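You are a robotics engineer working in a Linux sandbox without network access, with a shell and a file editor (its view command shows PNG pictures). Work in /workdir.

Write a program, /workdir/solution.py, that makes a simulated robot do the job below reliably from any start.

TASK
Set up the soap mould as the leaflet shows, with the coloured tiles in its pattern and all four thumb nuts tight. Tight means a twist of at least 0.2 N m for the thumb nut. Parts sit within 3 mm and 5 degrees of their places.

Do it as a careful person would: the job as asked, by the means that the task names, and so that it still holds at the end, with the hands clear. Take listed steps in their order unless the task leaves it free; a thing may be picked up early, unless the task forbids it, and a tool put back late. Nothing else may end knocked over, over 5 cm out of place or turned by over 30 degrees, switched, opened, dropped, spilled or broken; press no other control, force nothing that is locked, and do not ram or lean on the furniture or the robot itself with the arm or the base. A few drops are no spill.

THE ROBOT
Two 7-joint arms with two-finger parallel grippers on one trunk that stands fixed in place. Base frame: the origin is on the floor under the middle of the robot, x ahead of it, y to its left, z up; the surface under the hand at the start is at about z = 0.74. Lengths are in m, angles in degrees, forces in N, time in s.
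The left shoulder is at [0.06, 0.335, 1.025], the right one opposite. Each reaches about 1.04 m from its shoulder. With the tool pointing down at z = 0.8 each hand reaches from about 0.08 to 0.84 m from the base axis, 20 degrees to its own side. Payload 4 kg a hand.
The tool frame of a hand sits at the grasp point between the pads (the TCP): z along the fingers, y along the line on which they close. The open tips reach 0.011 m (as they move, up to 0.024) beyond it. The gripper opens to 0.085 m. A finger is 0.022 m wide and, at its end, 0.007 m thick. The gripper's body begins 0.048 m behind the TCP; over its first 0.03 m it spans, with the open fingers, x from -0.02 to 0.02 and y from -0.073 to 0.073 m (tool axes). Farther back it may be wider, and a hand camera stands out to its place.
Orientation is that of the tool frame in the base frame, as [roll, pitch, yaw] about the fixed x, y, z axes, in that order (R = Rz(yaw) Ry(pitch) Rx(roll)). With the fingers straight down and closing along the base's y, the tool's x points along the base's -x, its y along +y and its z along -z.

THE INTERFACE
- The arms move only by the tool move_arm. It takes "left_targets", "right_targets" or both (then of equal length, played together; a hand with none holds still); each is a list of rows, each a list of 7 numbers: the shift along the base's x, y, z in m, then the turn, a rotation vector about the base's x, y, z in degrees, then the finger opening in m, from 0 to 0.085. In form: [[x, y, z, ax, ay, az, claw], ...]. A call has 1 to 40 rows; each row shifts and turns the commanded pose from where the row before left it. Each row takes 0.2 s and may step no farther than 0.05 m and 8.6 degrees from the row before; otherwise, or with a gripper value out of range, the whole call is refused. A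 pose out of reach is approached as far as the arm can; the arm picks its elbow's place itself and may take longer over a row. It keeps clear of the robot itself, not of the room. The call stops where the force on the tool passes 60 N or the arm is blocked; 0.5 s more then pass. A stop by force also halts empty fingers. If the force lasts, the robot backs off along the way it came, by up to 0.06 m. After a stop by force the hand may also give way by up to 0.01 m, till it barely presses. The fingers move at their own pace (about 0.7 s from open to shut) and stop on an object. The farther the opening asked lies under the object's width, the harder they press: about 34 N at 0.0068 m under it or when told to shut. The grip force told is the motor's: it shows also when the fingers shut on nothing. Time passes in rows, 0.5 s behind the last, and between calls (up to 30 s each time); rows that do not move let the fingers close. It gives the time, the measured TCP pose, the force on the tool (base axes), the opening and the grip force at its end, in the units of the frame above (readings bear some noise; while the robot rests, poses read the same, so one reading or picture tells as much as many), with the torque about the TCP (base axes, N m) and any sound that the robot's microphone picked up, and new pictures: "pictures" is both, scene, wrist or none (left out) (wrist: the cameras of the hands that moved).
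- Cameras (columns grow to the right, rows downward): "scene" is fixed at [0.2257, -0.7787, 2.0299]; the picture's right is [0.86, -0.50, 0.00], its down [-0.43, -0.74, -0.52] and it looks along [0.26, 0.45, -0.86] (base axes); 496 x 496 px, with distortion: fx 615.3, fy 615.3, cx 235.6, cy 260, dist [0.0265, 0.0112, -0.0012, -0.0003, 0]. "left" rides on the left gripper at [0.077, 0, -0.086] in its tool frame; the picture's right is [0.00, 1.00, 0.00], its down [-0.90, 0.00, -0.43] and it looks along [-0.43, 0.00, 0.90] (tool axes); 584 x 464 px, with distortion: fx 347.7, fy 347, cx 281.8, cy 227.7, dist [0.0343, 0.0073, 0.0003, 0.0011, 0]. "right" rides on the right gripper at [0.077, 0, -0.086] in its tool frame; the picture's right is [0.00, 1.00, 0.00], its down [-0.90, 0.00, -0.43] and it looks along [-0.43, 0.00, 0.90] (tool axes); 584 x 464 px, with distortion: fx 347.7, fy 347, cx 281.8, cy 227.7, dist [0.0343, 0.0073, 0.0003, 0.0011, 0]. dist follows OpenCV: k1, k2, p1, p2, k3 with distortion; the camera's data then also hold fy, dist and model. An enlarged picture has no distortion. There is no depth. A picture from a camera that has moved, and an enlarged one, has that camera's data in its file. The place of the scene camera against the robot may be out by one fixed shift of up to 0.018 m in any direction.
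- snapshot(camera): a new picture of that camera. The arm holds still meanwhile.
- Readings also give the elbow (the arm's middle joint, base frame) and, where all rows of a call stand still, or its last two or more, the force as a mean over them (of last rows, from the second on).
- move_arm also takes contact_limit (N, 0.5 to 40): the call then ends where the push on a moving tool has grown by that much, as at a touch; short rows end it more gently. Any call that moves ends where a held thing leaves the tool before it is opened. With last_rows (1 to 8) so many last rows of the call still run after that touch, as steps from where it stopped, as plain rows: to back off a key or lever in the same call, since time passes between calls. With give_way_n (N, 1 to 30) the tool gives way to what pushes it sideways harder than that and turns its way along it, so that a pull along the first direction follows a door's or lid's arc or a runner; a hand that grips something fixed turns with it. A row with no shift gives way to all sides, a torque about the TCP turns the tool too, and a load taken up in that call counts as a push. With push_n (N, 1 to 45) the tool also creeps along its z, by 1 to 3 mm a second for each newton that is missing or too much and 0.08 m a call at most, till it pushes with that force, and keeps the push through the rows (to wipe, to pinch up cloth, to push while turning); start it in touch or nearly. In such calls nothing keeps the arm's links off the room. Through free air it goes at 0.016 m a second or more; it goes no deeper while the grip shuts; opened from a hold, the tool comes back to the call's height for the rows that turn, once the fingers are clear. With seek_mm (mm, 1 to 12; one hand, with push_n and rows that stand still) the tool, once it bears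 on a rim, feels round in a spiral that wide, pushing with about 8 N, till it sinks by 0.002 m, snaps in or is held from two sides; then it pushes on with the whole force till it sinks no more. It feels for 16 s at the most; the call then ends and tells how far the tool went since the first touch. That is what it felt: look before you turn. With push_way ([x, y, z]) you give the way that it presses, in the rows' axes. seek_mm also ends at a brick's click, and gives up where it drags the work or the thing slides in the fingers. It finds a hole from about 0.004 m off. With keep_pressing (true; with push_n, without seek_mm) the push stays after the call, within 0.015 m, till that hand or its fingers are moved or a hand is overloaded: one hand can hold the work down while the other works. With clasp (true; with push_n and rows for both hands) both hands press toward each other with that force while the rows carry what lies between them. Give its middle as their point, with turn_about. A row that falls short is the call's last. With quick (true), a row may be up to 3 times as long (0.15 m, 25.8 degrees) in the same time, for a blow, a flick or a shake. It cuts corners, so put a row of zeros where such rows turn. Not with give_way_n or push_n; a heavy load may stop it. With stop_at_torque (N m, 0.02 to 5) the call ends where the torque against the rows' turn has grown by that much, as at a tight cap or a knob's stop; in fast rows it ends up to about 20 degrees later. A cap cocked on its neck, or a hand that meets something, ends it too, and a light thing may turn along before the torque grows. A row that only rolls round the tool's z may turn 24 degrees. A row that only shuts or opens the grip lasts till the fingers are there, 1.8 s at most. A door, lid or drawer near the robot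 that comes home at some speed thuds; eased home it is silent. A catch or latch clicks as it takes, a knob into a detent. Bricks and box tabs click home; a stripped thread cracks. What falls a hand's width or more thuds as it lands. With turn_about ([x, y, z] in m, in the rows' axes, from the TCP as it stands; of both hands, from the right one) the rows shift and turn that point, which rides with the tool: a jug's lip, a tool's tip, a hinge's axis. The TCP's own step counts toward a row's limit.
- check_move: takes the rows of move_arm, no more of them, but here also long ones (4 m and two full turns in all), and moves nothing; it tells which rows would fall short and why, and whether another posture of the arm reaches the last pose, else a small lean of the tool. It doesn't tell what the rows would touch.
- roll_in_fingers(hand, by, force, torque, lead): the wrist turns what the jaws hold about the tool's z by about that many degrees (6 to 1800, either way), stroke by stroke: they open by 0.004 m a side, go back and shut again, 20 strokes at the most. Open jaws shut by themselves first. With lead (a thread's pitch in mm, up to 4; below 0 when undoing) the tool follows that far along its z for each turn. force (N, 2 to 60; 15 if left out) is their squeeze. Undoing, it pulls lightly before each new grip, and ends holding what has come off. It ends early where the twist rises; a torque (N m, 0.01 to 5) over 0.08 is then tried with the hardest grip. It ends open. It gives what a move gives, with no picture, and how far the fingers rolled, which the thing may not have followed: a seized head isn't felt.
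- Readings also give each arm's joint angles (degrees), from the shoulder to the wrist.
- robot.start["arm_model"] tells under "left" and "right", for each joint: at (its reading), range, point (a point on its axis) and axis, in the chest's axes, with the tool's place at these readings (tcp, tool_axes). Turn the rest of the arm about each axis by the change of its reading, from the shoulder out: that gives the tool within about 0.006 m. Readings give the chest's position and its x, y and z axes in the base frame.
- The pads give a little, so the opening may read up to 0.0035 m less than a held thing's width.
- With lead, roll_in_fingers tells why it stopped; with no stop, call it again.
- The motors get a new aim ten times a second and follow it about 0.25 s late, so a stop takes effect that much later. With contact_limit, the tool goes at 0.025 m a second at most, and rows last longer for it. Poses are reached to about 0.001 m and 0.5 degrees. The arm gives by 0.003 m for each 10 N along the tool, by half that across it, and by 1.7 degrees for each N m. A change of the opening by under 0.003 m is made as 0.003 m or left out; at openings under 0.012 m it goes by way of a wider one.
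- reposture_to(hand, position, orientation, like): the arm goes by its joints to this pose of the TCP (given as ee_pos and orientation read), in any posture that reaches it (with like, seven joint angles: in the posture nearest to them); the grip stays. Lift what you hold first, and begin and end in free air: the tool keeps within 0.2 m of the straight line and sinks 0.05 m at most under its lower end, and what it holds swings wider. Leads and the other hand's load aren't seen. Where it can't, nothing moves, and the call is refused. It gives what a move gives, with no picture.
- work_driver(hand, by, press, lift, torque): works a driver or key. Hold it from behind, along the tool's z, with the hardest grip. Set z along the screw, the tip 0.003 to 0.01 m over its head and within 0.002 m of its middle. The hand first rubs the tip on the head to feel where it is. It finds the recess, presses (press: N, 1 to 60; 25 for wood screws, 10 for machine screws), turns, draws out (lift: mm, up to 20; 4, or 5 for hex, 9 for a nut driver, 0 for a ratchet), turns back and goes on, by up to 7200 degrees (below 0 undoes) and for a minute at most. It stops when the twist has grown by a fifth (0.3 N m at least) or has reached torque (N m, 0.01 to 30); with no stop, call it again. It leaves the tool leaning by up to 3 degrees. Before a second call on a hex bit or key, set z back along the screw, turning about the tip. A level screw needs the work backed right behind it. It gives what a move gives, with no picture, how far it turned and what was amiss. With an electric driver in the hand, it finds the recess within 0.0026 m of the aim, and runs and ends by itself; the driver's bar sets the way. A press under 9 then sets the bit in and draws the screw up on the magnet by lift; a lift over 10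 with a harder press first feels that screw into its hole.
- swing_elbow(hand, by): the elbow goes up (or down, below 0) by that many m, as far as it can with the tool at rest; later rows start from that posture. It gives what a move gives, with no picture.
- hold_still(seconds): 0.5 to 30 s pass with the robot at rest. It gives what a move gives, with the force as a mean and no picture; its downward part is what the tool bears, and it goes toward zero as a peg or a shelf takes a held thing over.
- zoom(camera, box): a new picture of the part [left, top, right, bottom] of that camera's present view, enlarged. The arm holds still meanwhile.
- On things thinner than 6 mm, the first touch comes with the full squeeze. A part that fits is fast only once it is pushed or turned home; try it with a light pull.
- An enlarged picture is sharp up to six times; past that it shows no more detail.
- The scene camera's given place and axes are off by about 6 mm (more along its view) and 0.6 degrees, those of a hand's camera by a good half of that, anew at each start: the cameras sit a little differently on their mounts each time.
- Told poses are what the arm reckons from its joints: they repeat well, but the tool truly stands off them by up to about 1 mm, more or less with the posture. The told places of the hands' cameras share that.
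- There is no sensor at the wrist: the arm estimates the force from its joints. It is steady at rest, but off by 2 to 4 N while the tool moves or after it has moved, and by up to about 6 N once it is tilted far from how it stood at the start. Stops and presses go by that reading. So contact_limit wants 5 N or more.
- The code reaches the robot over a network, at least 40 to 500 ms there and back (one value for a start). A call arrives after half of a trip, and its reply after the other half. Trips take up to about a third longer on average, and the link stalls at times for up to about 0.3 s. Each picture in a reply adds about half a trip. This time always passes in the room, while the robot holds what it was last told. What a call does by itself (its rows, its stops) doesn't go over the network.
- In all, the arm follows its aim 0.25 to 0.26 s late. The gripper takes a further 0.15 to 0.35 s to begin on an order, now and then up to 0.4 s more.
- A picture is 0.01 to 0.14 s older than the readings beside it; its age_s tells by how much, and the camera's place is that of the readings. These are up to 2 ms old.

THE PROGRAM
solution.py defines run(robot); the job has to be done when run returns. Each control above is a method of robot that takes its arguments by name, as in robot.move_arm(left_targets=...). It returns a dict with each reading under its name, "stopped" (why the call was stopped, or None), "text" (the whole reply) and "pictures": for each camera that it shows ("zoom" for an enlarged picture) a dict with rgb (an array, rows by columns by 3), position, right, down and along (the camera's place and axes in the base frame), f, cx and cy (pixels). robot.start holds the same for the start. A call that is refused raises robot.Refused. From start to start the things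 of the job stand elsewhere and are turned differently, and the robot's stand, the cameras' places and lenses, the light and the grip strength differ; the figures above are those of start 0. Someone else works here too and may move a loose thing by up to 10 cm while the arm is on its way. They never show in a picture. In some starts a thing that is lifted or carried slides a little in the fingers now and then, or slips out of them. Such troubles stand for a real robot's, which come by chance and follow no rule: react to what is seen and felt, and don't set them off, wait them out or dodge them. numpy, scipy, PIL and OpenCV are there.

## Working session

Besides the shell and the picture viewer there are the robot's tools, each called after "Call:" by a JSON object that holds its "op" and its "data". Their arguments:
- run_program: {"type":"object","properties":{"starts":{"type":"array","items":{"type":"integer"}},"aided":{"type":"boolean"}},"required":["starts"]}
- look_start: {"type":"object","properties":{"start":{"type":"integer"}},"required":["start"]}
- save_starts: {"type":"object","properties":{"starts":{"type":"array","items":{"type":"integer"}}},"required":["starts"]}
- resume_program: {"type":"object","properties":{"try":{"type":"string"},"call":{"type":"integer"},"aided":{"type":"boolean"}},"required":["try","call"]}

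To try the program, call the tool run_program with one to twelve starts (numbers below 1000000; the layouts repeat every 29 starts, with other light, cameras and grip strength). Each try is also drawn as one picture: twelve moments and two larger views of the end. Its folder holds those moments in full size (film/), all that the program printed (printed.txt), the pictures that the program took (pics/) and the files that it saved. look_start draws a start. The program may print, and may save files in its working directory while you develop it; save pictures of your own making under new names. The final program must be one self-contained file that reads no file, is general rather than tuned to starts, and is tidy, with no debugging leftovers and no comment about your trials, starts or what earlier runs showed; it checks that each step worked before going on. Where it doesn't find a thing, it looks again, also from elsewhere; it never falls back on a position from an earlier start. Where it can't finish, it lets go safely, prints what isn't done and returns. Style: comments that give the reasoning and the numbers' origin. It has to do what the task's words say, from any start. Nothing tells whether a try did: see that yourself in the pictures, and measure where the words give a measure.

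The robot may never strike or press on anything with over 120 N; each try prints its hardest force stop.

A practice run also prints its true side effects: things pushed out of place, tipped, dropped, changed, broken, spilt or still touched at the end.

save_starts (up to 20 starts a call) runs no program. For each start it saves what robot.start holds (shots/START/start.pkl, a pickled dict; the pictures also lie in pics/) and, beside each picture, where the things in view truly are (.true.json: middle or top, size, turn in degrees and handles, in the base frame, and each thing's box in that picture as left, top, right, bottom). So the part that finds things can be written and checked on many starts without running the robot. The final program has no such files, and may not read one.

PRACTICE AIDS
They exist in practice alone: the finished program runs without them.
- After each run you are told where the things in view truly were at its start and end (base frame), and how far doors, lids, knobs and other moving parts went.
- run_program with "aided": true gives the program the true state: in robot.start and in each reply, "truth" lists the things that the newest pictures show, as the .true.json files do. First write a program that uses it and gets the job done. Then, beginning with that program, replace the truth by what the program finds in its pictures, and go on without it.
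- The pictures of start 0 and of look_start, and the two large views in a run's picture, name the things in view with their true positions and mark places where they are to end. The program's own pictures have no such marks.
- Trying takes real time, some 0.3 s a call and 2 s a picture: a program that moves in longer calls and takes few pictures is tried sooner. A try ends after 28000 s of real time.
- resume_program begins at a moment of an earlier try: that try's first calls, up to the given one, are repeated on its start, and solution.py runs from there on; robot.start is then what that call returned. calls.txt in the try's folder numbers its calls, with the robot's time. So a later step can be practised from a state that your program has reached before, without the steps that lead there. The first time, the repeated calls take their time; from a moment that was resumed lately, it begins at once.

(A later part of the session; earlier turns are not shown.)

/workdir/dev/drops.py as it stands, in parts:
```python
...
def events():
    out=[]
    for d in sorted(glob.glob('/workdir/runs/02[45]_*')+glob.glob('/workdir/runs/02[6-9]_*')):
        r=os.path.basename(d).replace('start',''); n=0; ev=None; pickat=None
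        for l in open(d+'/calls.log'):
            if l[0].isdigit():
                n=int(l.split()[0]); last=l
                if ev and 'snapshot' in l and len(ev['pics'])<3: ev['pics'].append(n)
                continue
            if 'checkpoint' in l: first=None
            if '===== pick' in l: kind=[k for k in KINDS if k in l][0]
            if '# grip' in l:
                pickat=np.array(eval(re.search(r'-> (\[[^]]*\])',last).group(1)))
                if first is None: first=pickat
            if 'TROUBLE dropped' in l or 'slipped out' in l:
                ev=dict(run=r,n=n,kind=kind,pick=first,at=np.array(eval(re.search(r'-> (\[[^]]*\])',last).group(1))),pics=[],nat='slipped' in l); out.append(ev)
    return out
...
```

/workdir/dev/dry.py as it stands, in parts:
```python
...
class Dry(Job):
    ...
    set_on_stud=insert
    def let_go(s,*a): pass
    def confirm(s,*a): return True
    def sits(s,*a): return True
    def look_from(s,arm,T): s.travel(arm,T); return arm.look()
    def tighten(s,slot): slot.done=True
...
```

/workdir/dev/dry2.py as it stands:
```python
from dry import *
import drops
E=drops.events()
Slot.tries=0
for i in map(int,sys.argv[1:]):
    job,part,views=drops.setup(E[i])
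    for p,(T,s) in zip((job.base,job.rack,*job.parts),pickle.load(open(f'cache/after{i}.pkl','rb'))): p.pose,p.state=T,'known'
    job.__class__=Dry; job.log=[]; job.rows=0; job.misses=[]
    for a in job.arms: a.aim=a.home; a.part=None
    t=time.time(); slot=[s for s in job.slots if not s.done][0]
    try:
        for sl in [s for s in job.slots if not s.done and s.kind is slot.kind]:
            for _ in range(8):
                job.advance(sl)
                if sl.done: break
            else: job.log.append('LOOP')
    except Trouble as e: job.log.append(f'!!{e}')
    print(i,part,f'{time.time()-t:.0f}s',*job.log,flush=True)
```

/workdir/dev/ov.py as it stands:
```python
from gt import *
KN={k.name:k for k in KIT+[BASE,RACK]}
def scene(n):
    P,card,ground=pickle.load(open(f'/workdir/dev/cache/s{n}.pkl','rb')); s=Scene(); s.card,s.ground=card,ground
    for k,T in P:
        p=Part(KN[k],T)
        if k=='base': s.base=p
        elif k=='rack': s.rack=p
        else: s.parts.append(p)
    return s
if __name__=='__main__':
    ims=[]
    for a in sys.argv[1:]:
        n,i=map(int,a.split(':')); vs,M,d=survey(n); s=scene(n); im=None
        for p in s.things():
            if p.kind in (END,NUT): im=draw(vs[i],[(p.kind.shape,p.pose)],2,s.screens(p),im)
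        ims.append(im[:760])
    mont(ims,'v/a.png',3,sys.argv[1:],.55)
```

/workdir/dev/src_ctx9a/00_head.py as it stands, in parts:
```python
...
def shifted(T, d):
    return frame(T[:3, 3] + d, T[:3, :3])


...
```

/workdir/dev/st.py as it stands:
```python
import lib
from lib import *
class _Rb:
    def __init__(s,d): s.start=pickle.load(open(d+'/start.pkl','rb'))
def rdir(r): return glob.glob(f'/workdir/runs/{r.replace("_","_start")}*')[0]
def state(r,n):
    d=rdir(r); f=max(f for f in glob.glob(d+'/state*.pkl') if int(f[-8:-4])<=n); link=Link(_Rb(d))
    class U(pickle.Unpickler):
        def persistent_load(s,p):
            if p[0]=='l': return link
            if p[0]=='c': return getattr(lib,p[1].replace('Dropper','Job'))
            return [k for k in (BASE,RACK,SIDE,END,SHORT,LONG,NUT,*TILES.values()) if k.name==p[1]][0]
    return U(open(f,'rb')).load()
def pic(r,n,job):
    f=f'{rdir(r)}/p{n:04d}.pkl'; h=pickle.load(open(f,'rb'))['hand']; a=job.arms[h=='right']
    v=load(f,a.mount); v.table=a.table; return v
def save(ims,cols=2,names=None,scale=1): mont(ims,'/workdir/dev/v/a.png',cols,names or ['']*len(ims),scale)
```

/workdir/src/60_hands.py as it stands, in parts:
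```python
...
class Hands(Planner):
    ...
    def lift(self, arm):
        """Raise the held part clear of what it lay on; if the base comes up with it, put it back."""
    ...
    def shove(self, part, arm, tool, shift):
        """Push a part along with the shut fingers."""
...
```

```bash
cd /workdir/dev && export OMP_NUM_THREADS=1; sed -i "s/02\[45\]_\*')+glob.glob('\/workdir\/runs\/02\[6-9\]_\*')/02[45]_*')+glob.glob('\/workdir\/runs\/026_*')/" drops.py; cat >> dry.py <<'E'
E
python - <<'E'
s=open('dry.py').read()
s=s.replace("    def let_go(s,*a): pass\n","    def let_go(s,*a): pass\n    def lift(s,*a): pass\n    def shove(s,part,arm,tool,shift): s.log.append('SHOVE'); part.pose=shifted(part.pose,shift)\n")
open('dry.py','w').write(s)
E
(python dry.py $(seq 29 52) > v/e1.txt 2>&1 &  python dry2.py $(seq 0 34) > v/e2.txt 2>&1; wait); cat v/d1.txt v/d2.txt | sort -n | cut -d' ' -f1,4- > v/old.txt; cut -d' ' -f1,4- v/e1.txt | diff v/old.txt - | cut -c1-220; cut -c1-130 v/e2.txt
```

```text
1,3c1,3
< 29 yeR blR grR piR piR grR48>(0.54,-0.18) grR blR24 yeR grL grL enL12 enL12 shL shL shL loL SLIDE0,-12 thR thR thR thR24>(0.48,-0.28) thR
< 30 yeR blR grL12 piR piR grR24*>(0.48,-0.12) grR blR12 yeR12 grL grR24 enL24 enL shL24 shL12 shL12 loL12 SLIDE-6,2 thR thR thR>(0.46,-0.12) thL thR
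< 31 yeR blR grR piR piR grR blR yeR12 grL grR12 enL12 enL shL shL shL loL thR thR thR>(0.48,-0.12) thL thR
---
> 29 yeR blR grR piR piR grR48>(0.54,-0.18) grR blR24 yeR grL grL enL enL12 shL shL shL loL SLIDE0,-12 thR thR thR thR24>(0.48,-0.28) thR
> 30 yeL12 blR12 grR12 piR piR grR24*>(0.48,-0.12) grR blR yeR grR24 grL enL enL24 shL12 shL12 shL24 loL12 SLIDE-6,2 thR thR>(0.46,-0.12) thL thR thR
> 31 yeL blR grR piR piR grR blR yeR grR12 grL enL enL12 shL shL shL loL thR thR>(0.48,-0.12) thL thR thR
5,7c5,7
< 33 yeR blR grR piL piR grR blR24*>(0.48,-0.12) blR yeR12 grL grL enL12 enL shL shL shL loL SLIDE-2,-2 thR thR thL thR
< 34 yeR blR grR piL piR grR blR yeR grL grL enL enL shL shL shL loL thR>(0.48,-0.12) thL thR thR12>(0.48,-0.12) thL thR12>(0.48,-0.12) thR
< 35 yeR12 blL grL piR24 piR24 grR24 blR>(0.54,-0.10) blL12 yeR>(0.54,-0.10) yeL12 grL SLIDE-10,-6 grL12 enL12 enLr>(0.50,0.12) enL shL shL shL loL thR thR thR>(0.52,-0.18) thL thR
---
> 33 yeR12 blR grR piR piR grR blR24*>(0.48,-0.12) blR yeR grL grL enL enL12 shL shL shL loL SLIDE-2,-2 thR thL thR thR
> 34 yeR blR grR piL piR grR blR yeR grL grL enL enL shL shL shL loL thR thR thR12>(0.48,-0.12) thR thR12>(0.48,-0.12) thL
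> 35 yeR36 blL12 grL12 piR24 piR24 grR24 blR12 yeR12 SLIDE-10,-6 grL12 grL enL enLr>(0.50,0.12) enR shL shL shL loL thR thR>(0.52,-0.18) thL thR thR
9,10c9,10
< 37 yeR blR grR piL piR grL blR yeR grL grL enL enL shL shL shL loL thR thL thR thR>(0.48,-0.12) thL
< 38 yeR blR grR24 piL24 piR grR24 blR24 yeR>(0.48,-0.12) yeL36 grL grR enL enL36 shL shL12 shL24 loL12 SLIDE-10,0 thR thR thR thL
---
> 37 yeR blR grR piR piL grL blR yeR grL grL enL enL shL shL shL loL thL thR thL thR
> 38 yeR>(0.48,-0.22) yeL36 blR12 grR piR piR>(0.48,-0.12) piL24 grR24 blR24 yeR grR grL enL36 enL shL24 shL12 shL loL12 SLIDE-10,0 thL thR thR thR
12,14c12,14
< 40 yeR blR grR piR piR12 grR12 blR yeL grL grL enL12 enL12 shL shL shL loL thR thR thL thR12>(0.44,-0.12) thR
< 41 yeR blR grL piL piR grL blR yeR grL grL enL enL shL shL shL loL thR thL thL thR
< 42 yeR blR grR12 piL piR12 grR24*>(0.52,-0.12) grR12 blR12 yeR36*>(0.52,-0.12) yeL12 grL grL>(0.52,0.22) grR36 enL24 enL24 shL12 shL12 shL12 loL12 SLIDE-6,2 thR thR thL thR
---
> 40 yeR blR grR piR piR12 grR12 blR yeR grR grL enL enL12 shL shL shL loL thR thL thR thR12>(0.44,-0.12) thR
> 41 yeR blR grL piL piR grL blR yeR grL grL enL enL shL shL shL loL thL thL thR thR
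> 42 yeR24 blR12 grR12 piR12 piL12 grR24*>(0.52,-0.12) grR blR yeR36*>(0.52,-0.12) yeR grR36 grL enL enL24 shL12 shL12 shL12 loL12 SLIDE-10,-12 thR thR thR thR
16,18c16,18
< 44 yeR blR grR piR piR12 grR blR yeR grL grL enL enL*~ shL shL shL loL thL thR thR thR12>(0.48,-0.12) thR
< 45 yeR36>(0.48,-0.02) yeL24 blL grL piR piR12>(0.48,-0.18) piL12 grL36 blL12 yeR12 grL grL SLIDE-8,2 enL enL12*~ shL shL shL loL thL thR12>(0.48,-0.12) thL thR24>(0.48,-0.12) thL thR
< 46 yeR blR grL piR piL12 grR blR12 yeR24 grL grL enL enL12*>(0.44,0.12) enL*~>(0.48,-0.16) enL shL shL shL12 loL thR thR thR>(0.48,-0.16) thL thR
---
> 44 yeR blR grR piR piR12 grR blR yeR grL grL enL enL*>(0.36,0.14) enL*~ shL shL shL loL thL thR thR thR12>(0.48,-0.12) thR
> 45 yeR36>(0.48,-0.02) yeL24 blL grL piR piR12>(0.48,-0.18) piL12 grL36 blL12 yeR12 grL grL SLIDE-8,2 enL enL12o*>(0.51,-0.02) enR*~ shL shL shL loL thL thR24>(0.48,-0.12) thL thR>(0.48,-0.12) thL thR12>(0.48,-0.12) thR
> 46 yeR blR grL piR piL12 grR blR12 yeR24 grL grL enL enL12*>(0.44,0.12) enR*~ shL shL shL12 loL thR thR thR>(0.48,-0.16) thL thR
22,23c22,23
< 50 yeR blR grR piR piR grR blR yeR grL grR12 enL12 enL shL12 shL shL loL thR thR thL thR
< 51 yeR blR grR piR piR grR blR yeR grL grR12 enL12 enL shL12 shL shL loL thR thR thR12>(0.48,-0.12) thL thR
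---
> 50 yeR blR grR piR piR grR blR yeR grR12 grL enL enL24 shL shL shL12 loL thR thL thR thR
> 51 yeR blR grR piR piR grR blR yeR grL grR12 enL12 enL shL12 shL shL loL thR thR thR>(0.48,-0.12) thL thR12>(0.48,-0.12) thR
0 yellow tile 0s yeL36
1 end board 1s enL enL36
2 grooved side 6s grL grL*~>(0.46,-0.14) grL
3 grooved side 6s grLo*~>(0.46,-0.14) grL
4 thumb nut 1s thL thR24>(0.48,-0.12) thL thR
5 grooved side 6s grR*~ grR12
6 pink tile 0s piR
7 grooved side 5s grL12o*~
8 yellow tile 0s yeR yeR
9 end board 4s enL*~ enL
10 end board 4s enL12 enL*~
11 end board 3s enR*~
12 short divider 1s shL shL shL
13 short divider 1s shL shL
14 end board 2s enLr>(0.54,0.14) enR enL12t*s>(0.54,0.14) enL
15 green tile 0s grL grR24
16 short divider 1s shL shL
17 thumb nut 10s thR thR thR>(0.52,0.20) thL thR12>(0.52,-0.18) thR
18 short divider 1s shR shL24 shL12
19 blue tile 0s blR
20 grooved side 6s grLo>(0.56,-0.16) grR grR12*~
21 short divider 5s shL*~ shL shL
22 short divider 5s shL*~ shL shL
23 grooved side 0s grLo>(0.48,0.28) grL
24 end board 3s enL*~
25 short divider 3s shL*~
26 blue tile 0s blR
27 end board 1s enL*~
28 end board 3s enL*~
29 short divider 1s shL shL
30 thumb nut 1s thR thL thR thL
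31 end board 4s enL12 enLo*~
32 short divider 4s shL shLo>(0.46,0.14) shL shR24o*~
33 short divider 4s shR12 shR12o*~
34 end board 0s enL
```

```bash
cd /workdir && dev/mk
```

```text
(no output)
```

Call:
{"op": "run_program", "data": {"starts": [108,109,110,131,132,133,136,116,117,118,119,120]}}

```text
start 108: the program ran to its end; ended at 1933 s after 617 calls; force stops 0; side effects: none; picture: runs/030_start108/film.png
truly, at the start (base frame, m): soap mould base middle [0.635, -0.051, 0.772], turned -86.0 degrees; mould tile middle [0.718, -0.241, 0.749], turned 37.0 degrees; mould tile middle [0.508, -0.315, 0.749], turned -174.0 degrees; mould tile middle [0.694, -0.534, 0.749], turned -113.0 degrees; mould tile middle [0.433, -0.454, 0.749], turned 150.0 degrees; mould tile middle [0.586, -0.498, 0.749], turned 83.0 degrees; mould tile middle [0.635, -0.234, 0.749], turned -98.0 degrees; mould tile middle [0.475, -0.15, 0.749], turned -119.0 degrees; mould tile middle [0.649, -0.329, 0.749], turned 165.0 degrees; grooved side middle [0.46, 0.228, 0.76], turned -98.0 degrees; grooved side middle [0.399, 0.156, 0.76], turned -90.0 degrees; end board middle [0.67, 0.339, 0.768], turned 9.0 degrees; end board middle [0.56, 0.434, 0.76], turned -59.0 degrees; short divider middle [0.618, 0.236, 0.768], turned 1.0 degrees; short divider middle [0.619, 0.194, 0.768], turned 1.0 degrees; short divider middle [0.619, 0.152, 0.768], turned 1.0 degrees
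truly, at the end (base frame, m): soap mould base middle [0.634, -0.051, 0.772], turned -86.0 degrees; mould tile middle [0.608, -0.122, 0.761], turned 94.0 degrees; mould tile middle [0.605, -0.077, 0.761], turned -86.0 degrees; mould tile middle [0.602, -0.03, 0.761], turned -86.0 degrees; mould tile middle [0.599, 0.015, 0.761], turned 94.0 degrees; mould tile middle [0.67, -0.118, 0.761], turned 94.0 degrees; mould tile middle [0.667, -0.072, 0.761], turned -86.0 degrees; mould tile middle [0.664, -0.026, 0.761], turned -86.0 degrees; mould tile middle [0.66, 0.02, 0.761], turned 94.0 degrees; grooved side middle [0.564, -0.056, 0.775], turned 94.0 degrees; grooved side middle [0.704, -0.046, 0.775], turned -86.0 degrees; end board middle [0.641, -0.147, 0.775], turned 94.0 degrees; end board middle [0.628, 0.045, 0.775], turned -86.0 degrees; short divider middle [0.631, -0.005, 0.775], turned 4.0 degrees; short divider middle [0.634, -0.051, 0.775], turned 4.0 degrees; short divider middle [0.638, -0.097, 0.775], turned 4.0 degrees
thumb nut at (110, -72) mm on the base: the thumb nut slipped out of the right hand
The mould is set up and its nuts are tight.

start 109: the program ran to its end; ended at 1769 s after 611 calls; force stops 0; side effects: none; picture: runs/030_start109/film.png
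truly, at the start (base frame, m): soap mould base middle [0.632, -0.045, 0.772], turned -85.0 degrees; mould tile middle [0.631, -0.417, 0.749], turned 169.0 degrees; mould tile middle [0.586, -0.322, 0.749], turned 62.0 degrees; mould tile middle [0.751, -0.449, 0.749], turned -146.0 degrees; mould tile middle [0.727, -0.558, 0.749], turned 56.0 degrees; mould tile middle [0.494, -0.332, 0.749], turned 67.0 degrees; mould tile middle [0.751, -0.239, 0.749], turned -135.0 degrees; mould tile middle [0.474, -0.057, 0.749], turned -23.0 degrees; mould tile middle [0.476, -0.407, 0.749], turned -174.0 degrees; grooved side middle [0.439, 0.118, 0.76], turned 92.0 degrees; grooved side middle [0.48, 0.25, 0.76], turned 90.0 degrees; end board middle [0.669, 0.441, 0.764], turned -171.0 degrees; end board middle [0.754, 0.261, 0.76], turned 4.0 degrees; short divider middle [0.649, 0.27, 0.768], turned -11.0 degrees; short divider middle [0.641, 0.228, 0.768], turned -11.0 degrees; short divider middle [0.632, 0.187, 0.768], turned -11.0 degrees
truly, at the end (base frame, m): soap mould base middle [0.632, -0.045, 0.772], turned -85.0 degrees; mould tile middle [0.607, -0.116, 0.761], turned 95.0 degrees; mould tile middle [0.603, -0.07, 0.761], turned 95.0 degrees; mould tile middle [0.665, -0.065, 0.761], turned -85.0 degrees; mould tile middle [0.595, 0.021, 0.761], turned 95.0 degrees; mould tile middle [0.669, -0.111, 0.761], turned 95.0 degrees; mould tile middle [0.599, -0.025, 0.761], turned -85.0 degrees; mould tile middle [0.661, -0.019, 0.761], turned -85.0 degrees; mould tile middle [0.657, 0.027, 0.761], turned -85.0 degrees; grooved side middle [0.702, -0.038, 0.775], turned -85.0 degrees; grooved side middle [0.561, -0.05, 0.775], turned 95.0 degrees; end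 board middle [0.624, 0.051, 0.775], turned 95.0 degrees; end board middle [0.641, -0.14, 0.775], turned 95.0 degrees; short divider middle [0.636, -0.09, 0.775], turned 5.0 degrees; short divider middle [0.628, 0.002, 0.775], turned 5.0 degrees; short divider middle [0.632, -0.044, 0.775], turned 5.0 degrees
grooved side at (0, 70) mm on the base: the grooved side does not go in
The mould is set up and its nuts are tight.

start 110: the program ran to its end; ended at 1969 s after 693 calls; force stops 0; side effects: none; picture: runs/030_start110/film.png
truly, at the start (base frame, m): soap mould base middle [0.571, -0.001, 0.772], turned -84.0 degrees; mould tile middle [0.542, -0.52, 0.749], turned 109.0 degrees; mould tile middle [0.496, -0.316, 0.749], turned 66.0 degrees; mould tile middle [0.763, -0.429, 0.749], turned 129.0 degrees; mould tile middle [0.398, -0.07, 0.749], turned -52.0 degrees; mould tile middle [0.58, -0.39, 0.749], turned 61.0 degrees; mould tile middle [0.477, -0.22, 0.749], turned 48.0 degrees; mould tile middle [0.738, -0.185, 0.749], turned -169.0 degrees; mould tile middle [0.616, -0.29, 0.749], turned 104.0 degrees; grooved side middle [0.499, 0.424, 0.76], turned 100.0 degrees; grooved side middle [0.432, 0.286, 0.76], turned -90.0 degrees; end board middle [0.702, 0.456, 0.76], turned -107.0 degrees; end board middle [0.597, 0.506, 0.76], turned 6.0 degrees; short divider middle [0.7, 0.277, 0.768], turned -4.0 degrees; short divider middle [0.697, 0.236, 0.768], turned -4.0 degrees; short divider middle [0.694, 0.194, 0.768], turned -4.0 degrees
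truly, at the end (base frame, m): soap mould base middle [0.57, -0.001, 0.772], turned -84.0 degrees; mould tile middle [0.547, -0.073, 0.761], turned 96.0 degrees; mould tile middle [0.599, 0.025, 0.761], turned 96.0 degrees; mould tile middle [0.537, 0.019, 0.761], turned 96.0 degrees; mould tile middle [0.609, -0.067, 0.761], turned -84.0 degrees; mould tile middle [0.533, 0.065, 0.761], turned 96.0 degrees; mould tile middle [0.604, -0.021, 0.761], turned 96.0 degrees; mould tile middle [0.542, -0.027, 0.761], turned 96.0 degrees; mould tile middle [0.595, 0.071, 0.761], turned 96.0 degrees; grooved side middle [0.5, -0.008, 0.775], turned 96.0 degrees; grooved side middle [0.641, 0.006, 0.775], turned -84.0 degrees; end board middle [0.56, 0.095, 0.775], turned -84.0 degrees; end board middle [0.581, -0.096, 0.775], turned 96.0 degrees; short divider middle [0.566, 0.045, 0.775], turned 6.0 degrees; short divider middle [0.57, -0.001, 0.775], turned 6.0 degrees; short divider middle [0.575, -0.046, 0.775], turned 6.0 degrees
end board at (-95, 0) mm on the base: the end board slipped out of the left hand
end board at (95, 0) mm on the base: the end board does not go in
thumb nut at (-110, 72) mm on the base: the thumb nut slipped out of the left hand
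thumb nut at (110, 72) mm on the base: the thumb nut slipped out of the left hand
The mould is set up and its nuts are tight.

start 131: the program ran to its end; ended at 2016 s after 688 calls; force stops 0; side effects: none; picture: runs/030_start131/film.png
truly, at the start (base frame, m): soap mould base middle [0.568, 0.068, 0.772], turned -24.0 degrees; mould tile middle [0.658, -0.278, 0.749], turned -75.0 degrees; mould tile middle [0.543, -0.298, 0.749], turned -77.0 degrees; mould tile middle [0.652, -0.354, 0.749], turned 50.0 degrees; mould tile middle [0.364, -0.057, 0.749], turned -91.0 degrees; mould tile middle [0.632, -0.495, 0.749], turned 160.0 degrees; mould tile middle [0.418, -0.269, 0.749], turned -122.0 degrees; mould tile middle [0.414, -0.181, 0.749], turned 159.0 degrees; mould tile middle [0.398, -0.375, 0.749], turned 11.0 degrees; grooved side middle [0.43, 0.348, 0.76], turned -92.0 degrees; grooved side middle [0.366, 0.461, 0.76], turned 95.0 degrees; end board middle [0.625, 0.531, 0.745], turned 103.0 degrees; end board middle [0.502, 0.32, 0.76], turned -172.0 degrees; short divider middle [0.661, 0.38, 0.768], turned 4.0 degrees; short divider middle [0.664, 0.338, 0.768], turned 4.0 degrees; short divider middle [0.667, 0.296, 0.768], turned 4.0 degrees
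truly, at the end (base frame, m): soap mould base middle [0.568, 0.068, 0.772], turned -24.0 degrees; mould tile middle [0.619, 0.012, 0.761], turned -24.0 degrees; mould tile middle [0.56, 0.105, 0.761], turned -24.0 degrees; mould tile middle [0.535, 0.049, 0.761], turned 156.0 degrees; mould tile middle [0.644, 0.069, 0.761], turned 157.0 degrees; mould tile middle [0.493, 0.067, 0.761], turned 157.0 degrees; mould tile middle [0.602, 0.088, 0.761], turned -24.0 degrees; mould tile middle [0.577, 0.031, 0.761], turned 156.0 degrees; mould tile middle [0.517, 0.124, 0.761], turned 156.0 degrees; grooved side middle [0.54, 0.003, 0.775], turned 156.0 degrees; grooved side middle [0.597, 0.133, 0.775], turned -24.0 degrees; end board middle [0.657, 0.03, 0.775], turned -24.0 degrees; short divider middle [0.526, 0.087, 0.775], turned -114.0 degrees; short divider middle [0.568, 0.068, 0.775], turned -114.0 degrees; short divider middle [0.61, 0.05, 0.775], turned -114.0 degrees; long divider middle [0.569, 0.068, 0.775], turned -24.0 degrees
pink tile at (69, 31) mm on the base: the pink tile could not be gripped: it is not between the fingers
grooved side at (0, -70) mm on the base: the grooved side does not go in
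end board at (-95, 0) mm on the base: the end board does not go in
long divider at (0, 0) mm on the base: the long divider does not go in
The mould is set up and its nuts are tight.

start 132: the program ran to its end; ended at 2062 s after 670 calls; force stops 0; side effects: none; picture: runs/030_start132/film.png
truly, at the start (base frame, m): soap mould base middle [0.675, 0.131, 0.772], turned 175.0 degrees; mould tile middle [0.618, -0.442, 0.749], turned -116.0 degrees; mould tile middle [0.724, -0.039, 0.749], turned -119.0 degrees; mould tile middle [0.494, -0.209, 0.749], turned 176.0 degrees; mould tile middle [0.488, -0.298, 0.749], turned 3.0 degrees; mould tile middle [0.798, -0.382, 0.749], turned 83.0 degrees; mould tile middle [0.691, -0.221, 0.749], turned 37.0 degrees; mould tile middle [0.569, -0.102, 0.749], turned -170.0 degrees; mould tile middle [0.868, -0.137, 0.749], turned -44.0 degrees; grooved side middle [0.536, 0.422, 0.76], turned -93.0 degrees; grooved side middle [0.488, 0.522, 0.76], turned 90.0 degrees; end board middle [0.742, 0.511, 0.745], turned -52.0 degrees; end board middle [0.67, 0.586, 0.76], turned -48.0 degrees; short divider middle [0.737, 0.375, 0.768], turned 5.0 degrees; short divider middle [0.741, 0.333, 0.768], turned 5.0 degrees; short divider middle [0.745, 0.291, 0.768], turned 5.0 degrees
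truly, at the end (base frame, m): soap mould base middle [0.599, 0.15, 0.772], turned 175.0 degrees; mould tile middle [0.534, 0.188, 0.761], turned -5.0 degrees; mould tile middle [0.62, 0.117, 0.761], turned 175.0 degrees; mould tile middle [0.626, 0.179, 0.761], turned 175.0 degrees; mould tile middle [0.672, 0.174, 0.761], turned -6.0 degrees; mould tile middle [0.528, 0.126, 0.761], turned 175.0 degrees; mould tile middle [0.574, 0.121, 0.761], turned 175.0 degrees; mould tile middle [0.58, 0.183, 0.761], turned 175.0 degrees; mould tile middle [0.666, 0.112, 0.761], turned 174.0 degrees; grooved side middle [0.593, 0.079, 0.775], turned 175.0 degrees; grooved side middle [0.607, 0.22, 0.775], turned -5.0 degrees; end board middle [0.695, 0.14, 0.775], turned -6.0 degrees; end board middle [0.504, 0.158, 0.775], turned 174.0 degrees; short divider middle [0.554, 0.154, 0.775], turned -96.0 degrees; short divider middle [0.6, 0.149, 0.775], turned -96.0 degrees; short divider middle [0.646, 0.145, 0.775], turned -96.0 degrees
yellow tile at (69, -31) mm on the base: the yellow tile could not be gripped: it is not between the fingers
The mould is set up and its nuts are tight.

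start 133: the program ran to its end; ended at 2008 s after 740 calls; force stops 0; side effects: none; picture: runs/030_start133/film.png
truly, at the start (base frame, m): soap mould base middle [0.623, 0.023, 0.772], turned 87.0 degrees; mould tile middle [0.755, -0.291, 0.749], turned 26.0 degrees; mould tile middle [0.737, -0.158, 0.749], turned -89.0 degrees; mould tile middle [0.637, -0.514, 0.749], turned -141.0 degrees; mould tile middle [0.784, 0.119, 0.749], turned -141.0 degrees; mould tile middle [0.599, -0.368, 0.749], turned -161.0 degrees; mould tile middle [0.467, 0.128, 0.749], turned 39.0 degrees; mould tile middle [0.5, -0.447, 0.749], turned -44.0 degrees; mould tile middle [0.848, -0.375, 0.749], turned 111.0 degrees; grooved side middle [0.544, 0.448, 0.76], turned 94.0 degrees; grooved side middle [0.455, 0.336, 0.76], turned 81.0 degrees; end board middle [0.815, 0.448, 0.745], turned -87.0 degrees; end board middle [0.734, 0.488, 0.76], turned 83.0 degrees; short divider middle [0.757, 0.308, 0.768], turned 4.0 degrees; short divider middle [0.76, 0.266, 0.768], turned 4.0 degrees; short divider middle [0.763, 0.224, 0.768], turned 4.0 degrees
truly, at the end (base frame, m): soap mould base middle [0.623, 0.023, 0.772], turned 88.0 degrees; mould tile middle [0.655, 0.044, 0.761], turned -92.0 degrees; mould tile middle [0.653, -0.002, 0.761], turned -92.0 degrees; mould tile middle [0.595, 0.093, 0.761], turned -92.0 degrees; mould tile middle [0.592, 0.047, 0.761], turned 88.0 degrees; mould tile middle [0.591, 0.001, 0.761], turned -92.0 degrees; mould tile middle [0.657, 0.091, 0.761], turned 88.0 degrees; grooved side middle [0.693, 0.019, 0.775], turned -93.0 degrees; grooved side middle [0.552, 0.025, 0.775], turned 88.0 degrees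; end board middle [0.628, 0.118, 0.775], turned 88.0 degrees; short divider middle [0.623, 0.022, 0.775], turned -2.0 degrees; short divider middle [0.625, 0.068, 0.775], turned -2.0 degrees; long divider middle [0.623, 0.022, 0.775], turned -92.0 degrees; thumb nut middle [0.7, 0.13, 0.802], turned -151.0 degrees
thumb nut at (-110, -72) mm on the base: the thumb nut could not be gripped: it is not between the fingers
thumb nut at (110, 72) mm on the base: no hand can bring the thumb nut to where it is needed
thumb nut at (110, 72) mm on the base: no hand can bring the thumb nut to where it is needed
thumb nut at (110, 72) mm on the base: no hand can bring the thumb nut to where it is needed
thumb nut at (110, 72) mm on the base: no hand can bring the thumb nut to where it is needed
thumb nut at (110, 72) mm on the base: no hand can bring the thumb nut to where it is needed
thumb nut at (110, 72) mm on the base: no hand can bring the thumb nut to where it is needed
thumb nut at (110, 72) mm on the base: no hand can bring the thumb nut to where it is needed
thumb nut at (110, 72) mm on the base: no hand can bring the thumb nut to where it is needed
thumb nut at (110, 72) mm on the base: no hand can bring the thumb nut to where it is needed
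thumb nut at (110, 72) mm on the base: no hand can bring the thumb nut to where it is needed
Given up: the thumb nut at (110, 72) mm on the base could not be fitted.
Not done: thumb nut at (110, 72) mm on the base

start 136: the program ran to its end; ended at 1844 s after 609 calls; force stops 0; side effects: none; picture: runs/030_start136/film.png
truly, at the start (base frame, m): soap mould base middle [0.572, 0.044, 0.772], turned -49.0 degrees; mould tile middle [0.681, -0.297, 0.749], turned -36.0 degrees; mould tile middle [0.525, -0.245, 0.749], turned -169.0 degrees; mould tile middle [0.735, -0.433, 0.749], turned 18.0 degrees; mould tile middle [0.551, -0.17, 0.749], turned -106.0 degrees; mould tile middle [0.698, -0.161, 0.749], turned -93.0 degrees; mould tile middle [0.791, 0.041, 0.749], turned -92.0 degrees; mould tile middle [0.77, -0.244, 0.749], turned -135.0 degrees; mould tile middle [0.637, -0.475, 0.749], turned 168.0 degrees; grooved side middle [0.531, 0.353, 0.76], turned -87.0 degrees; grooved side middle [0.476, 0.382, 0.76], turned 83.0 degrees; end board middle [0.696, 0.558, 0.745], turned -127.0 degrees; end board middle [0.76, 0.18, 0.76], turned 178.0 degrees; short divider middle [0.684, 0.385, 0.768], turned -4.0 degrees; short divider middle [0.68, 0.343, 0.768], turned -4.0 degrees; short divider middle [0.677, 0.302, 0.768], turned -4.0 degrees
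truly, at the end (base frame, m): soap mould base middle [0.589, -0.071, 0.772], turned -48.0 degrees; mould tile middle [0.566, 0.001, 0.761], turned -48.0 degrees; mould tile middle [0.596, -0.033, 0.761], turned -48.0 degrees; mould tile middle [0.627, -0.067, 0.761], turned 132.0 degrees; mould tile middle [0.658, -0.101, 0.761], turned -48.0 degrees; mould tile middle [0.52, -0.04, 0.761], turned -48.0 degrees; mould tile middle [0.551, -0.075, 0.761], turned -48.0 degrees; mould tile middle [0.581, -0.109, 0.761], turned -48.0 degrees; grooved side middle [0.537, -0.119, 0.775], turned 132.0 degrees; grooved side middle [0.641, -0.024, 0.775], turned -48.0 degrees; end board middle [0.654, -0.141, 0.775], turned 132.0 degrees; end board middle [0.524, 0.0, 0.775], turned -48.0 degrees; short divider middle [0.621, -0.105, 0.775], turned 42.0 degrees; short divider middle [0.589, -0.071, 0.775], turned 42.0 degrees; short divider middle [0.558, -0.037, 0.775], turned 42.0 degrees; long divider middle [0.589, -0.071, 0.775], turned 132.0 degrees
The mould is set up and its nuts are tight.

start 116: the program ran to its end; ended at 2043 s after 651 calls; force stops 0; side effects: none; picture: runs/030_start116/film.png
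truly, at the start (base frame, m): soap mould base middle [0.583, -0.012, 0.772], turned 167.0 degrees; mould tile middle [0.497, -0.527, 0.749], turned 55.0 degrees; mould tile middle [0.671, -0.603, 0.749], turned -153.0 degrees; mould tile middle [0.742, -0.368, 0.749], turned -177.0 degrees; mould tile middle [0.656, -0.463, 0.749], turned -55.0 degrees; mould tile middle [0.594, -0.214, 0.749], turned -95.0 degrees; mould tile middle [0.84, -0.412, 0.749], turned -33.0 degrees; mould tile middle [0.809, -0.142, 0.749], turned 132.0 degrees; mould tile middle [0.716, -0.186, 0.749], turned 157.0 degrees; grooved side middle [0.539, 0.249, 0.76], turned -102.0 degrees; grooved side middle [0.447, 0.309, 0.76], turned -102.0 degrees; end board middle [0.773, 0.401, 0.76], turned 45.0 degrees; end board middle [0.628, 0.467, 0.76], turned -97.0 degrees; short divider middle [0.704, 0.25, 0.768], turned 0.0 degrees; short divider middle [0.704, 0.208, 0.768], turned 0.0 degrees; short divider middle [0.704, 0.166, 0.768], turned 0.0 degrees
truly, at the end (base frame, m): soap mould base middle [0.584, 0.021, 0.772], turned 167.0 degrees; mould tile middle [0.644, -0.024, 0.761], turned 167.0 degrees; mould tile middle [0.599, -0.014, 0.761], turned -13.0 degrees; mould tile middle [0.555, -0.004, 0.761], turned -13.0 degrees; mould tile middle [0.658, 0.036, 0.761], turned -13.0 degrees; mould tile middle [0.51, 0.006, 0.761], turned -13.0 degrees; mould tile middle [0.613, 0.046, 0.761], turned 167.0 degrees; mould tile middle [0.569, 0.057, 0.761], turned 167.0 degrees; mould tile middle [0.524, 0.067, 0.761], turned 167.0 degrees; grooved side middle [0.6, 0.09, 0.775], turned -13.0 degrees; grooved side middle [0.568, -0.047, 0.775], turned 167.0 degrees; end board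 middle [0.49, 0.043, 0.775], turned -13.0 degrees; end board middle [0.677, -0.001, 0.775], turned 167.0 degrees; short divider middle [0.629, 0.011, 0.775], turned -103.0 degrees; short divider middle [0.584, 0.021, 0.775], turned -103.0 degrees; short divider middle [0.539, 0.032, 0.775], turned -103.0 degrees
The mould is set up and its nuts are tight.

start 117: the program ran to its end; ended at 1862 s after 600 calls; force stops 0; side effects: none; picture: runs/030_start117/film.png
truly, at the start (base frame, m): soap mould base middle [0.683, -0.061, 0.772], turned 88.0 degrees; mould tile middle [0.698, -0.346, 0.749], turned 177.0 degrees; mould tile middle [0.44, -0.438, 0.749], turned 31.0 degrees; mould tile middle [0.843, -0.461, 0.749], turned 12.0 degrees; mould tile middle [0.52, -0.277, 0.749], turned -31.0 degrees; mould tile middle [0.55, -0.468, 0.749], turned 4.0 degrees; mould tile middle [0.542, -0.155, 0.749], turned 3.0 degrees; mould tile middle [0.419, -0.276, 0.749], turned -135.0 degrees; mould tile middle [0.431, -0.196, 0.749], turned -83.0 degrees; grooved side middle [0.494, 0.074, 0.76], turned 90.0 degrees; grooved side middle [0.423, 0.156, 0.76], turned 102.0 degrees; end board middle [0.62, 0.453, 0.76], turned 132.0 degrees; end board middle [0.481, 0.423, 0.76], turned 159.0 degrees; short divider middle [0.647, 0.241, 0.768], turned 3.0 degrees; short divider middle [0.649, 0.199, 0.768], turned 3.0 degrees; short divider middle [0.652, 0.157, 0.768], turned 3.0 degrees
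truly, at the end (base frame, m): soap mould base middle [0.624, -0.044, 0.772], turned 88.0 degrees; mould tile middle [0.658, 0.024, 0.761], turned 88.0 degrees; mould tile middle [0.593, -0.067, 0.761], turned 88.0 degrees; mould tile middle [0.655, -0.069, 0.761], turned -92.0 degrees; mould tile middle [0.596, 0.025, 0.761], turned -92.0 degrees; mould tile middle [0.654, -0.115, 0.761], turned 88.0 degrees; mould tile middle [0.595, -0.02, 0.761], turned -92.0 degrees; mould tile middle [0.657, -0.022, 0.761], turned -92.0 degrees; mould tile middle [0.592, -0.113, 0.761], turned -92.0 degrees; grooved side middle [0.695, -0.047, 0.775], turned -92.0 degrees; grooved side middle [0.554, -0.042, 0.775], turned 88.0 degrees; end board middle [0.622, -0.14, 0.775], turned 88.0 degrees; end board middle [0.627, 0.051, 0.775], turned 88.0 degrees; short divider middle [0.624, -0.091, 0.775], turned -2.0 degrees; short divider middle [0.625, -0.045, 0.775], turned -2.0 degrees; short divider middle [0.627, 0.001, 0.775], turned -2.0 degrees
The mould is set up and its nuts are tight.

start 118: the program ran to its end; ended at 1823 s after 601 calls; force stops 0; side effects: none; picture: runs/030_start118/film.png
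truly, at the start (base frame, m): soap mould base middle [0.633, -0.021, 0.772], turned 90.0 degrees; mould tile middle [0.385, -0.065, 0.749], turned 13.0 degrees; mould tile middle [0.472, -0.288, 0.749], turned 71.0 degrees; mould tile middle [0.636, -0.305, 0.749], turned -53.0 degrees; mould tile middle [0.737, -0.413, 0.749], turned 75.0 degrees; mould tile middle [0.501, -0.41, 0.749], turned -100.0 degrees; mould tile middle [0.375, -0.385, 0.749], turned -167.0 degrees; mould tile middle [0.61, -0.512, 0.749], turned -112.0 degrees; mould tile middle [0.603, -0.423, 0.749], turned -31.0 degrees; grooved side middle [0.438, 0.279, 0.76], turned -89.0 degrees; grooved side middle [0.375, 0.303, 0.76], turned 92.0 degrees; end board middle [0.507, 0.465, 0.76], turned -82.0 degrees; end board middle [0.719, 0.207, 0.76], turned -178.0 degrees; short divider middle [0.593, 0.258, 0.768], turned 1.0 degrees; short divider middle [0.594, 0.216, 0.768], turned 1.0 degrees; short divider middle [0.595, 0.174, 0.768], turned 1.0 degrees
truly, at the end (base frame, m): soap mould base middle [0.632, -0.021, 0.772], turned 89.0 degrees; mould tile middle [0.601, -0.09, 0.761], turned -90.0 degrees; mould tile middle [0.602, -0.044, 0.761], turned 90.0 degrees; mould tile middle [0.663, -0.045, 0.761], turned -90.0 degrees; mould tile middle [0.663, -0.09, 0.761], turned 90.0 degrees; mould tile middle [0.602, 0.048, 0.761], turned -91.0 degrees; mould tile middle [0.602, 0.002, 0.761], turned -90.0 degrees; mould tile middle [0.664, 0.002, 0.761], turned -90.0 degrees; mould tile middle [0.664, 0.048, 0.761], turned -90.0 degrees; grooved side middle [0.703, -0.022, 0.775], turned -91.0 degrees; grooved side middle [0.562, -0.021, 0.775], turned 90.0 degrees; end board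 middle [0.632, -0.117, 0.775], turned -90.0 degrees; end board middle [0.634, 0.074, 0.775], turned -90.0 degrees; short divider middle [0.633, -0.067, 0.775], turned 0.0 degrees; short divider middle [0.633, -0.02, 0.775], turned 0.0 degrees; short divider middle [0.633, 0.025, 0.775], turned 0.0 degrees
The mould is set up and its nuts are tight.

start 119: the program ran to its end; ended at 1821 s after 606 calls; force stops 0; side effects: none; picture: runs/030_start119/film.png
truly, at the start (base frame, m): soap mould base middle [0.537, 0.015, 0.772], turned 3.0 degrees; mould tile middle [0.474, -0.292, 0.749], turned 134.0 degrees; mould tile middle [0.559, -0.304, 0.749], turned -10.0 degrees; mould tile middle [0.774, -0.479, 0.749], turned 75.0 degrees; mould tile middle [0.743, -0.249, 0.749], turned 71.0 degrees; mould tile middle [0.483, -0.436, 0.749], turned -172.0 degrees; mould tile middle [0.659, -0.297, 0.749], turned 124.0 degrees; mould tile middle [0.582, -0.449, 0.749], turned 42.0 degrees; mould tile middle [0.624, -0.132, 0.749], turned -57.0 degrees; grooved side middle [0.497, 0.263, 0.76], turned -88.0 degrees; grooved side middle [0.439, 0.295, 0.76], turned 89.0 degrees; end board middle [0.536, 0.336, 0.76], turned 177.0 degrees; end board middle [0.755, -0.095, 0.76], turned 175.0 degrees; short divider middle [0.686, 0.255, 0.768], turned -15.0 degrees; short divider middle [0.675, 0.215, 0.768], turned -15.0 degrees; short divider middle [0.664, 0.174, 0.768], turned -15.0 degrees
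truly, at the end (base frame, m): soap mould base middle [0.537, 0.015, 0.772], turned 3.0 degrees; mould tile middle [0.466, 0.043, 0.761], turned -176.0 degrees; mould tile middle [0.562, -0.014, 0.761], turned 3.0 degrees; mould tile middle [0.516, -0.017, 0.761], turned -177.0 degrees; mould tile middle [0.469, -0.019, 0.761], turned -177.0 degrees; mould tile middle [0.604, 0.05, 0.761], turned 3.0 degrees; mould tile middle [0.558, 0.047, 0.761], turned -177.0 degrees; mould tile middle [0.512, 0.045, 0.761], turned -177.0 degrees; mould tile middle [0.608, -0.012, 0.761], turned 3.0 degrees; grooved side middle [0.541, -0.055, 0.775], turned -177.0 degrees; grooved side middle [0.533, 0.086, 0.775], turned 3.0 degrees; end board middle [0.441, 0.009, 0.775], turned 3.0 degrees; end board middle [0.632, 0.021, 0.775], turned -177.0 degrees; short divider middle [0.582, 0.018, 0.775], turned -87.0 degrees; short divider middle [0.537, 0.015, 0.775], turned -87.0 degrees; short divider middle [0.491, 0.013, 0.775], turned -87.0 degrees
green tile at (23, 31) mm on the base: the green tile could not be gripped: it is not between the fingers
The mould is set up and its nuts are tight.

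start 120: the program ran to its end; ended at 1842 s after 622 calls; force stops 0; side effects: none; picture: runs/030_start120/film.png
truly, at the start (base frame, m): soap mould base middle [0.632, 0.004, 0.772], turned -73.0 degrees; mould tile middle [0.448, -0.357, 0.749], turned -162.0 degrees; mould tile middle [0.533, -0.404, 0.749], turned 4.0 degrees; mould tile middle [0.727, -0.286, 0.749], turned 168.0 degrees; mould tile middle [0.426, 0.036, 0.749], turned -89.0 degrees; mould tile middle [0.746, -0.405, 0.749], turned -59.0 degrees; mould tile middle [0.429, -0.146, 0.749], turned 125.0 degrees; mould tile middle [0.806, -0.26, 0.749], turned -155.0 degrees; mould tile middle [0.655, -0.496, 0.749], turned -40.0 degrees; grooved side middle [0.508, 0.32, 0.76], turned 92.0 degrees; grooved side middle [0.421, 0.214, 0.76], turned -74.0 degrees; end board middle [0.686, 0.461, 0.765], turned -14.0 degrees; end board middle [0.685, 0.349, 0.768], turned -80.0 degrees; short divider middle [0.693, 0.308, 0.768], turned 10.0 degrees; short divider middle [0.7, 0.266, 0.768], turned 10.0 degrees; short divider middle [0.708, 0.225, 0.768], turned 10.0 degrees
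truly, at the end (base frame, m): soap mould base middle [0.615, -0.014, 0.772], turned -73.0 degrees; mould tile middle [0.606, -0.089, 0.761], turned -73.0 degrees; mould tile middle [0.592, -0.044, 0.761], turned 107.0 degrees; mould tile middle [0.651, -0.026, 0.761], turned 107.0 degrees; mould tile middle [0.565, 0.044, 0.761], turned -73.0 degrees; mould tile middle [0.665, -0.07, 0.761], turned -73.0 degrees; mould tile middle [0.579, 0.0, 0.761], turned 107.0 degrees; mould tile middle [0.638, 0.018, 0.761], turned -73.0 degrees; mould tile middle [0.624, 0.062, 0.761], turned -73.0 degrees; grooved side middle [0.547, -0.034, 0.775], turned 107.0 degrees; grooved side middle [0.682, 0.008, 0.775], turned -73.0 degrees; end board middle [0.586, 0.079, 0.775], turned -73.0 degrees; end board middle [0.643, -0.105, 0.775], turned -73.0 degrees; short divider middle [0.629, -0.057, 0.775], turned 17.0 degrees; short divider middle [0.615, -0.013, 0.775], turned 17.0 degrees; short divider middle [0.602, 0.031, 0.775], turned 17.0 degrees
pink tile at (-69, -31) mm on the base: the pink tile could not be gripped: it is not between the fingers
The mould is set up and its nuts are tight.
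```

```bash
cd /workdir/dev; awk '/^[0-9]/{n=$1} /thumb|TROUBLE/{$1="";print n,$0}' ../runs/030_start133/calls.log | grep -v flips | cut -c1-125 | head -40
```

```text
16  found thumb nut 0.9319 1.0 [0.53, -0.36, 0.74]
16  found thumb nut 0.926 1.0 [0.48, -0.32, 0.74]
16  found thumb nut 0.9026 1.0 [0.7, -0.22, 0.74]
16  found thumb nut 0.8989 1.0 [0.59, -0.25, 0.74]
379  ===== pick thumb nut right 0 True 0.026
403  TROUBLE the thumb nut could not be gripped: it is not between the fingers
411  located thumb nut 2.69 [0.73, -0.08, 0.75] [-0.0, 0.0, -1.0] 11
418  located thumb nut 2.78 [0.73, -0.08, 0.75] [-0.0, 0.0, -1.0] 9
418  inspect thumb nut [0.03, -0.09, 0.0, -0.0, 0.0, 0.0]
418  ===== pick thumb nut right 0 True 0.026
471  seated thumb nut [0.53, 0.55, 0.05, 0.0, 0.0, 0.0] 1.0 149
471  ===== pick thumb nut right 0 True 0.026
532  seated thumb nut [-0.2, 0.51, -0.14, 0.0, 0.0, 0.0] 0.9664 149
532  ===== pick thumb nut right 0 True 0.026
538  set down thumb nut [0.48, -0.16, 0.74] 0.0
544  ===== pick thumb nut left 0 True 0.026
606  seated thumb nut [-0.23, -0.17, -1.01, 0.0, 0.0, 0.0] 1.0 148
606  TROUBLE no hand can bring the thumb nut to where it is needed
615  located thumb nut 2.67 [0.73, -0.08, 0.75] [-0.0, -0.0, -1.0] 10
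623  located thumb nut 2.78 [0.73, -0.08, 0.75] [0.0, -0.0, -1.0] 9
623  inspect thumb nut [-0.08, -0.0, 0.0, -0.0, 0.0, 143.83]
623  TROUBLE no hand can bring the thumb nut to where it is needed
630  located thumb nut 2.7 [0.73, -0.08, 0.75] [0.0, -0.0, -1.0] 11
638  located thumb nut 2.77 [0.73, -0.08, 0.75] [0.0, -0.0, -1.0] 8
638  inspect thumb nut [0.21, 0.07, 0.0, 0.0, -0.0, 0.0]
638  TROUBLE no hand can bring the thumb nut to where it is needed
645  located thumb nut 2.69 [0.73, -0.08, 0.75] [0.0, -0.0, -1.0] 9
653  located thumb nut 2.82 [0.73, -0.08, 0.75] [-0.0, 0.0, -1.0] 10
653  inspect thumb nut [-0.11, -0.33, 0.0, -0.0, -0.0, 63.17]
653  TROUBLE no hand can bring the thumb nut to where it is needed
660  located thumb nut 2.68 [0.73, -0.08, 0.75] [-0.0, 0.0, -1.0] 9
667  located thumb nut 2.78 [0.73, -0.08, 0.75] [-0.0, 0.0, -1.0] 10
667  inspect thumb nut [0.14, -0.08, 0.0, -0.0, 0.0, 0.0]
667  TROUBLE no hand can bring the thumb nut to where it is needed
674  located thumb nut 2.66 [0.73, -0.08, 0.75] [0.0, -0.0, -1.0] 9
682  located thumb nut 2.83 [0.73, -0.08, 0.75] [0.0, -0.0, -1.0] 10
682  inspect thumb nut [0.34, 0.09, 0.0, -0.0, 0.0, 28.4]
682  TROUBLE no hand can bring the thumb nut to where it is needed
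689  located thumb nut 2.64 [0.73, -0.08, 0.75] [0.0, -0.0, -1.0] 10
697  located thumb nut 2.79 [0.73, -0.08, 0.75] [0.0, -0.0, -1.0] 10
```

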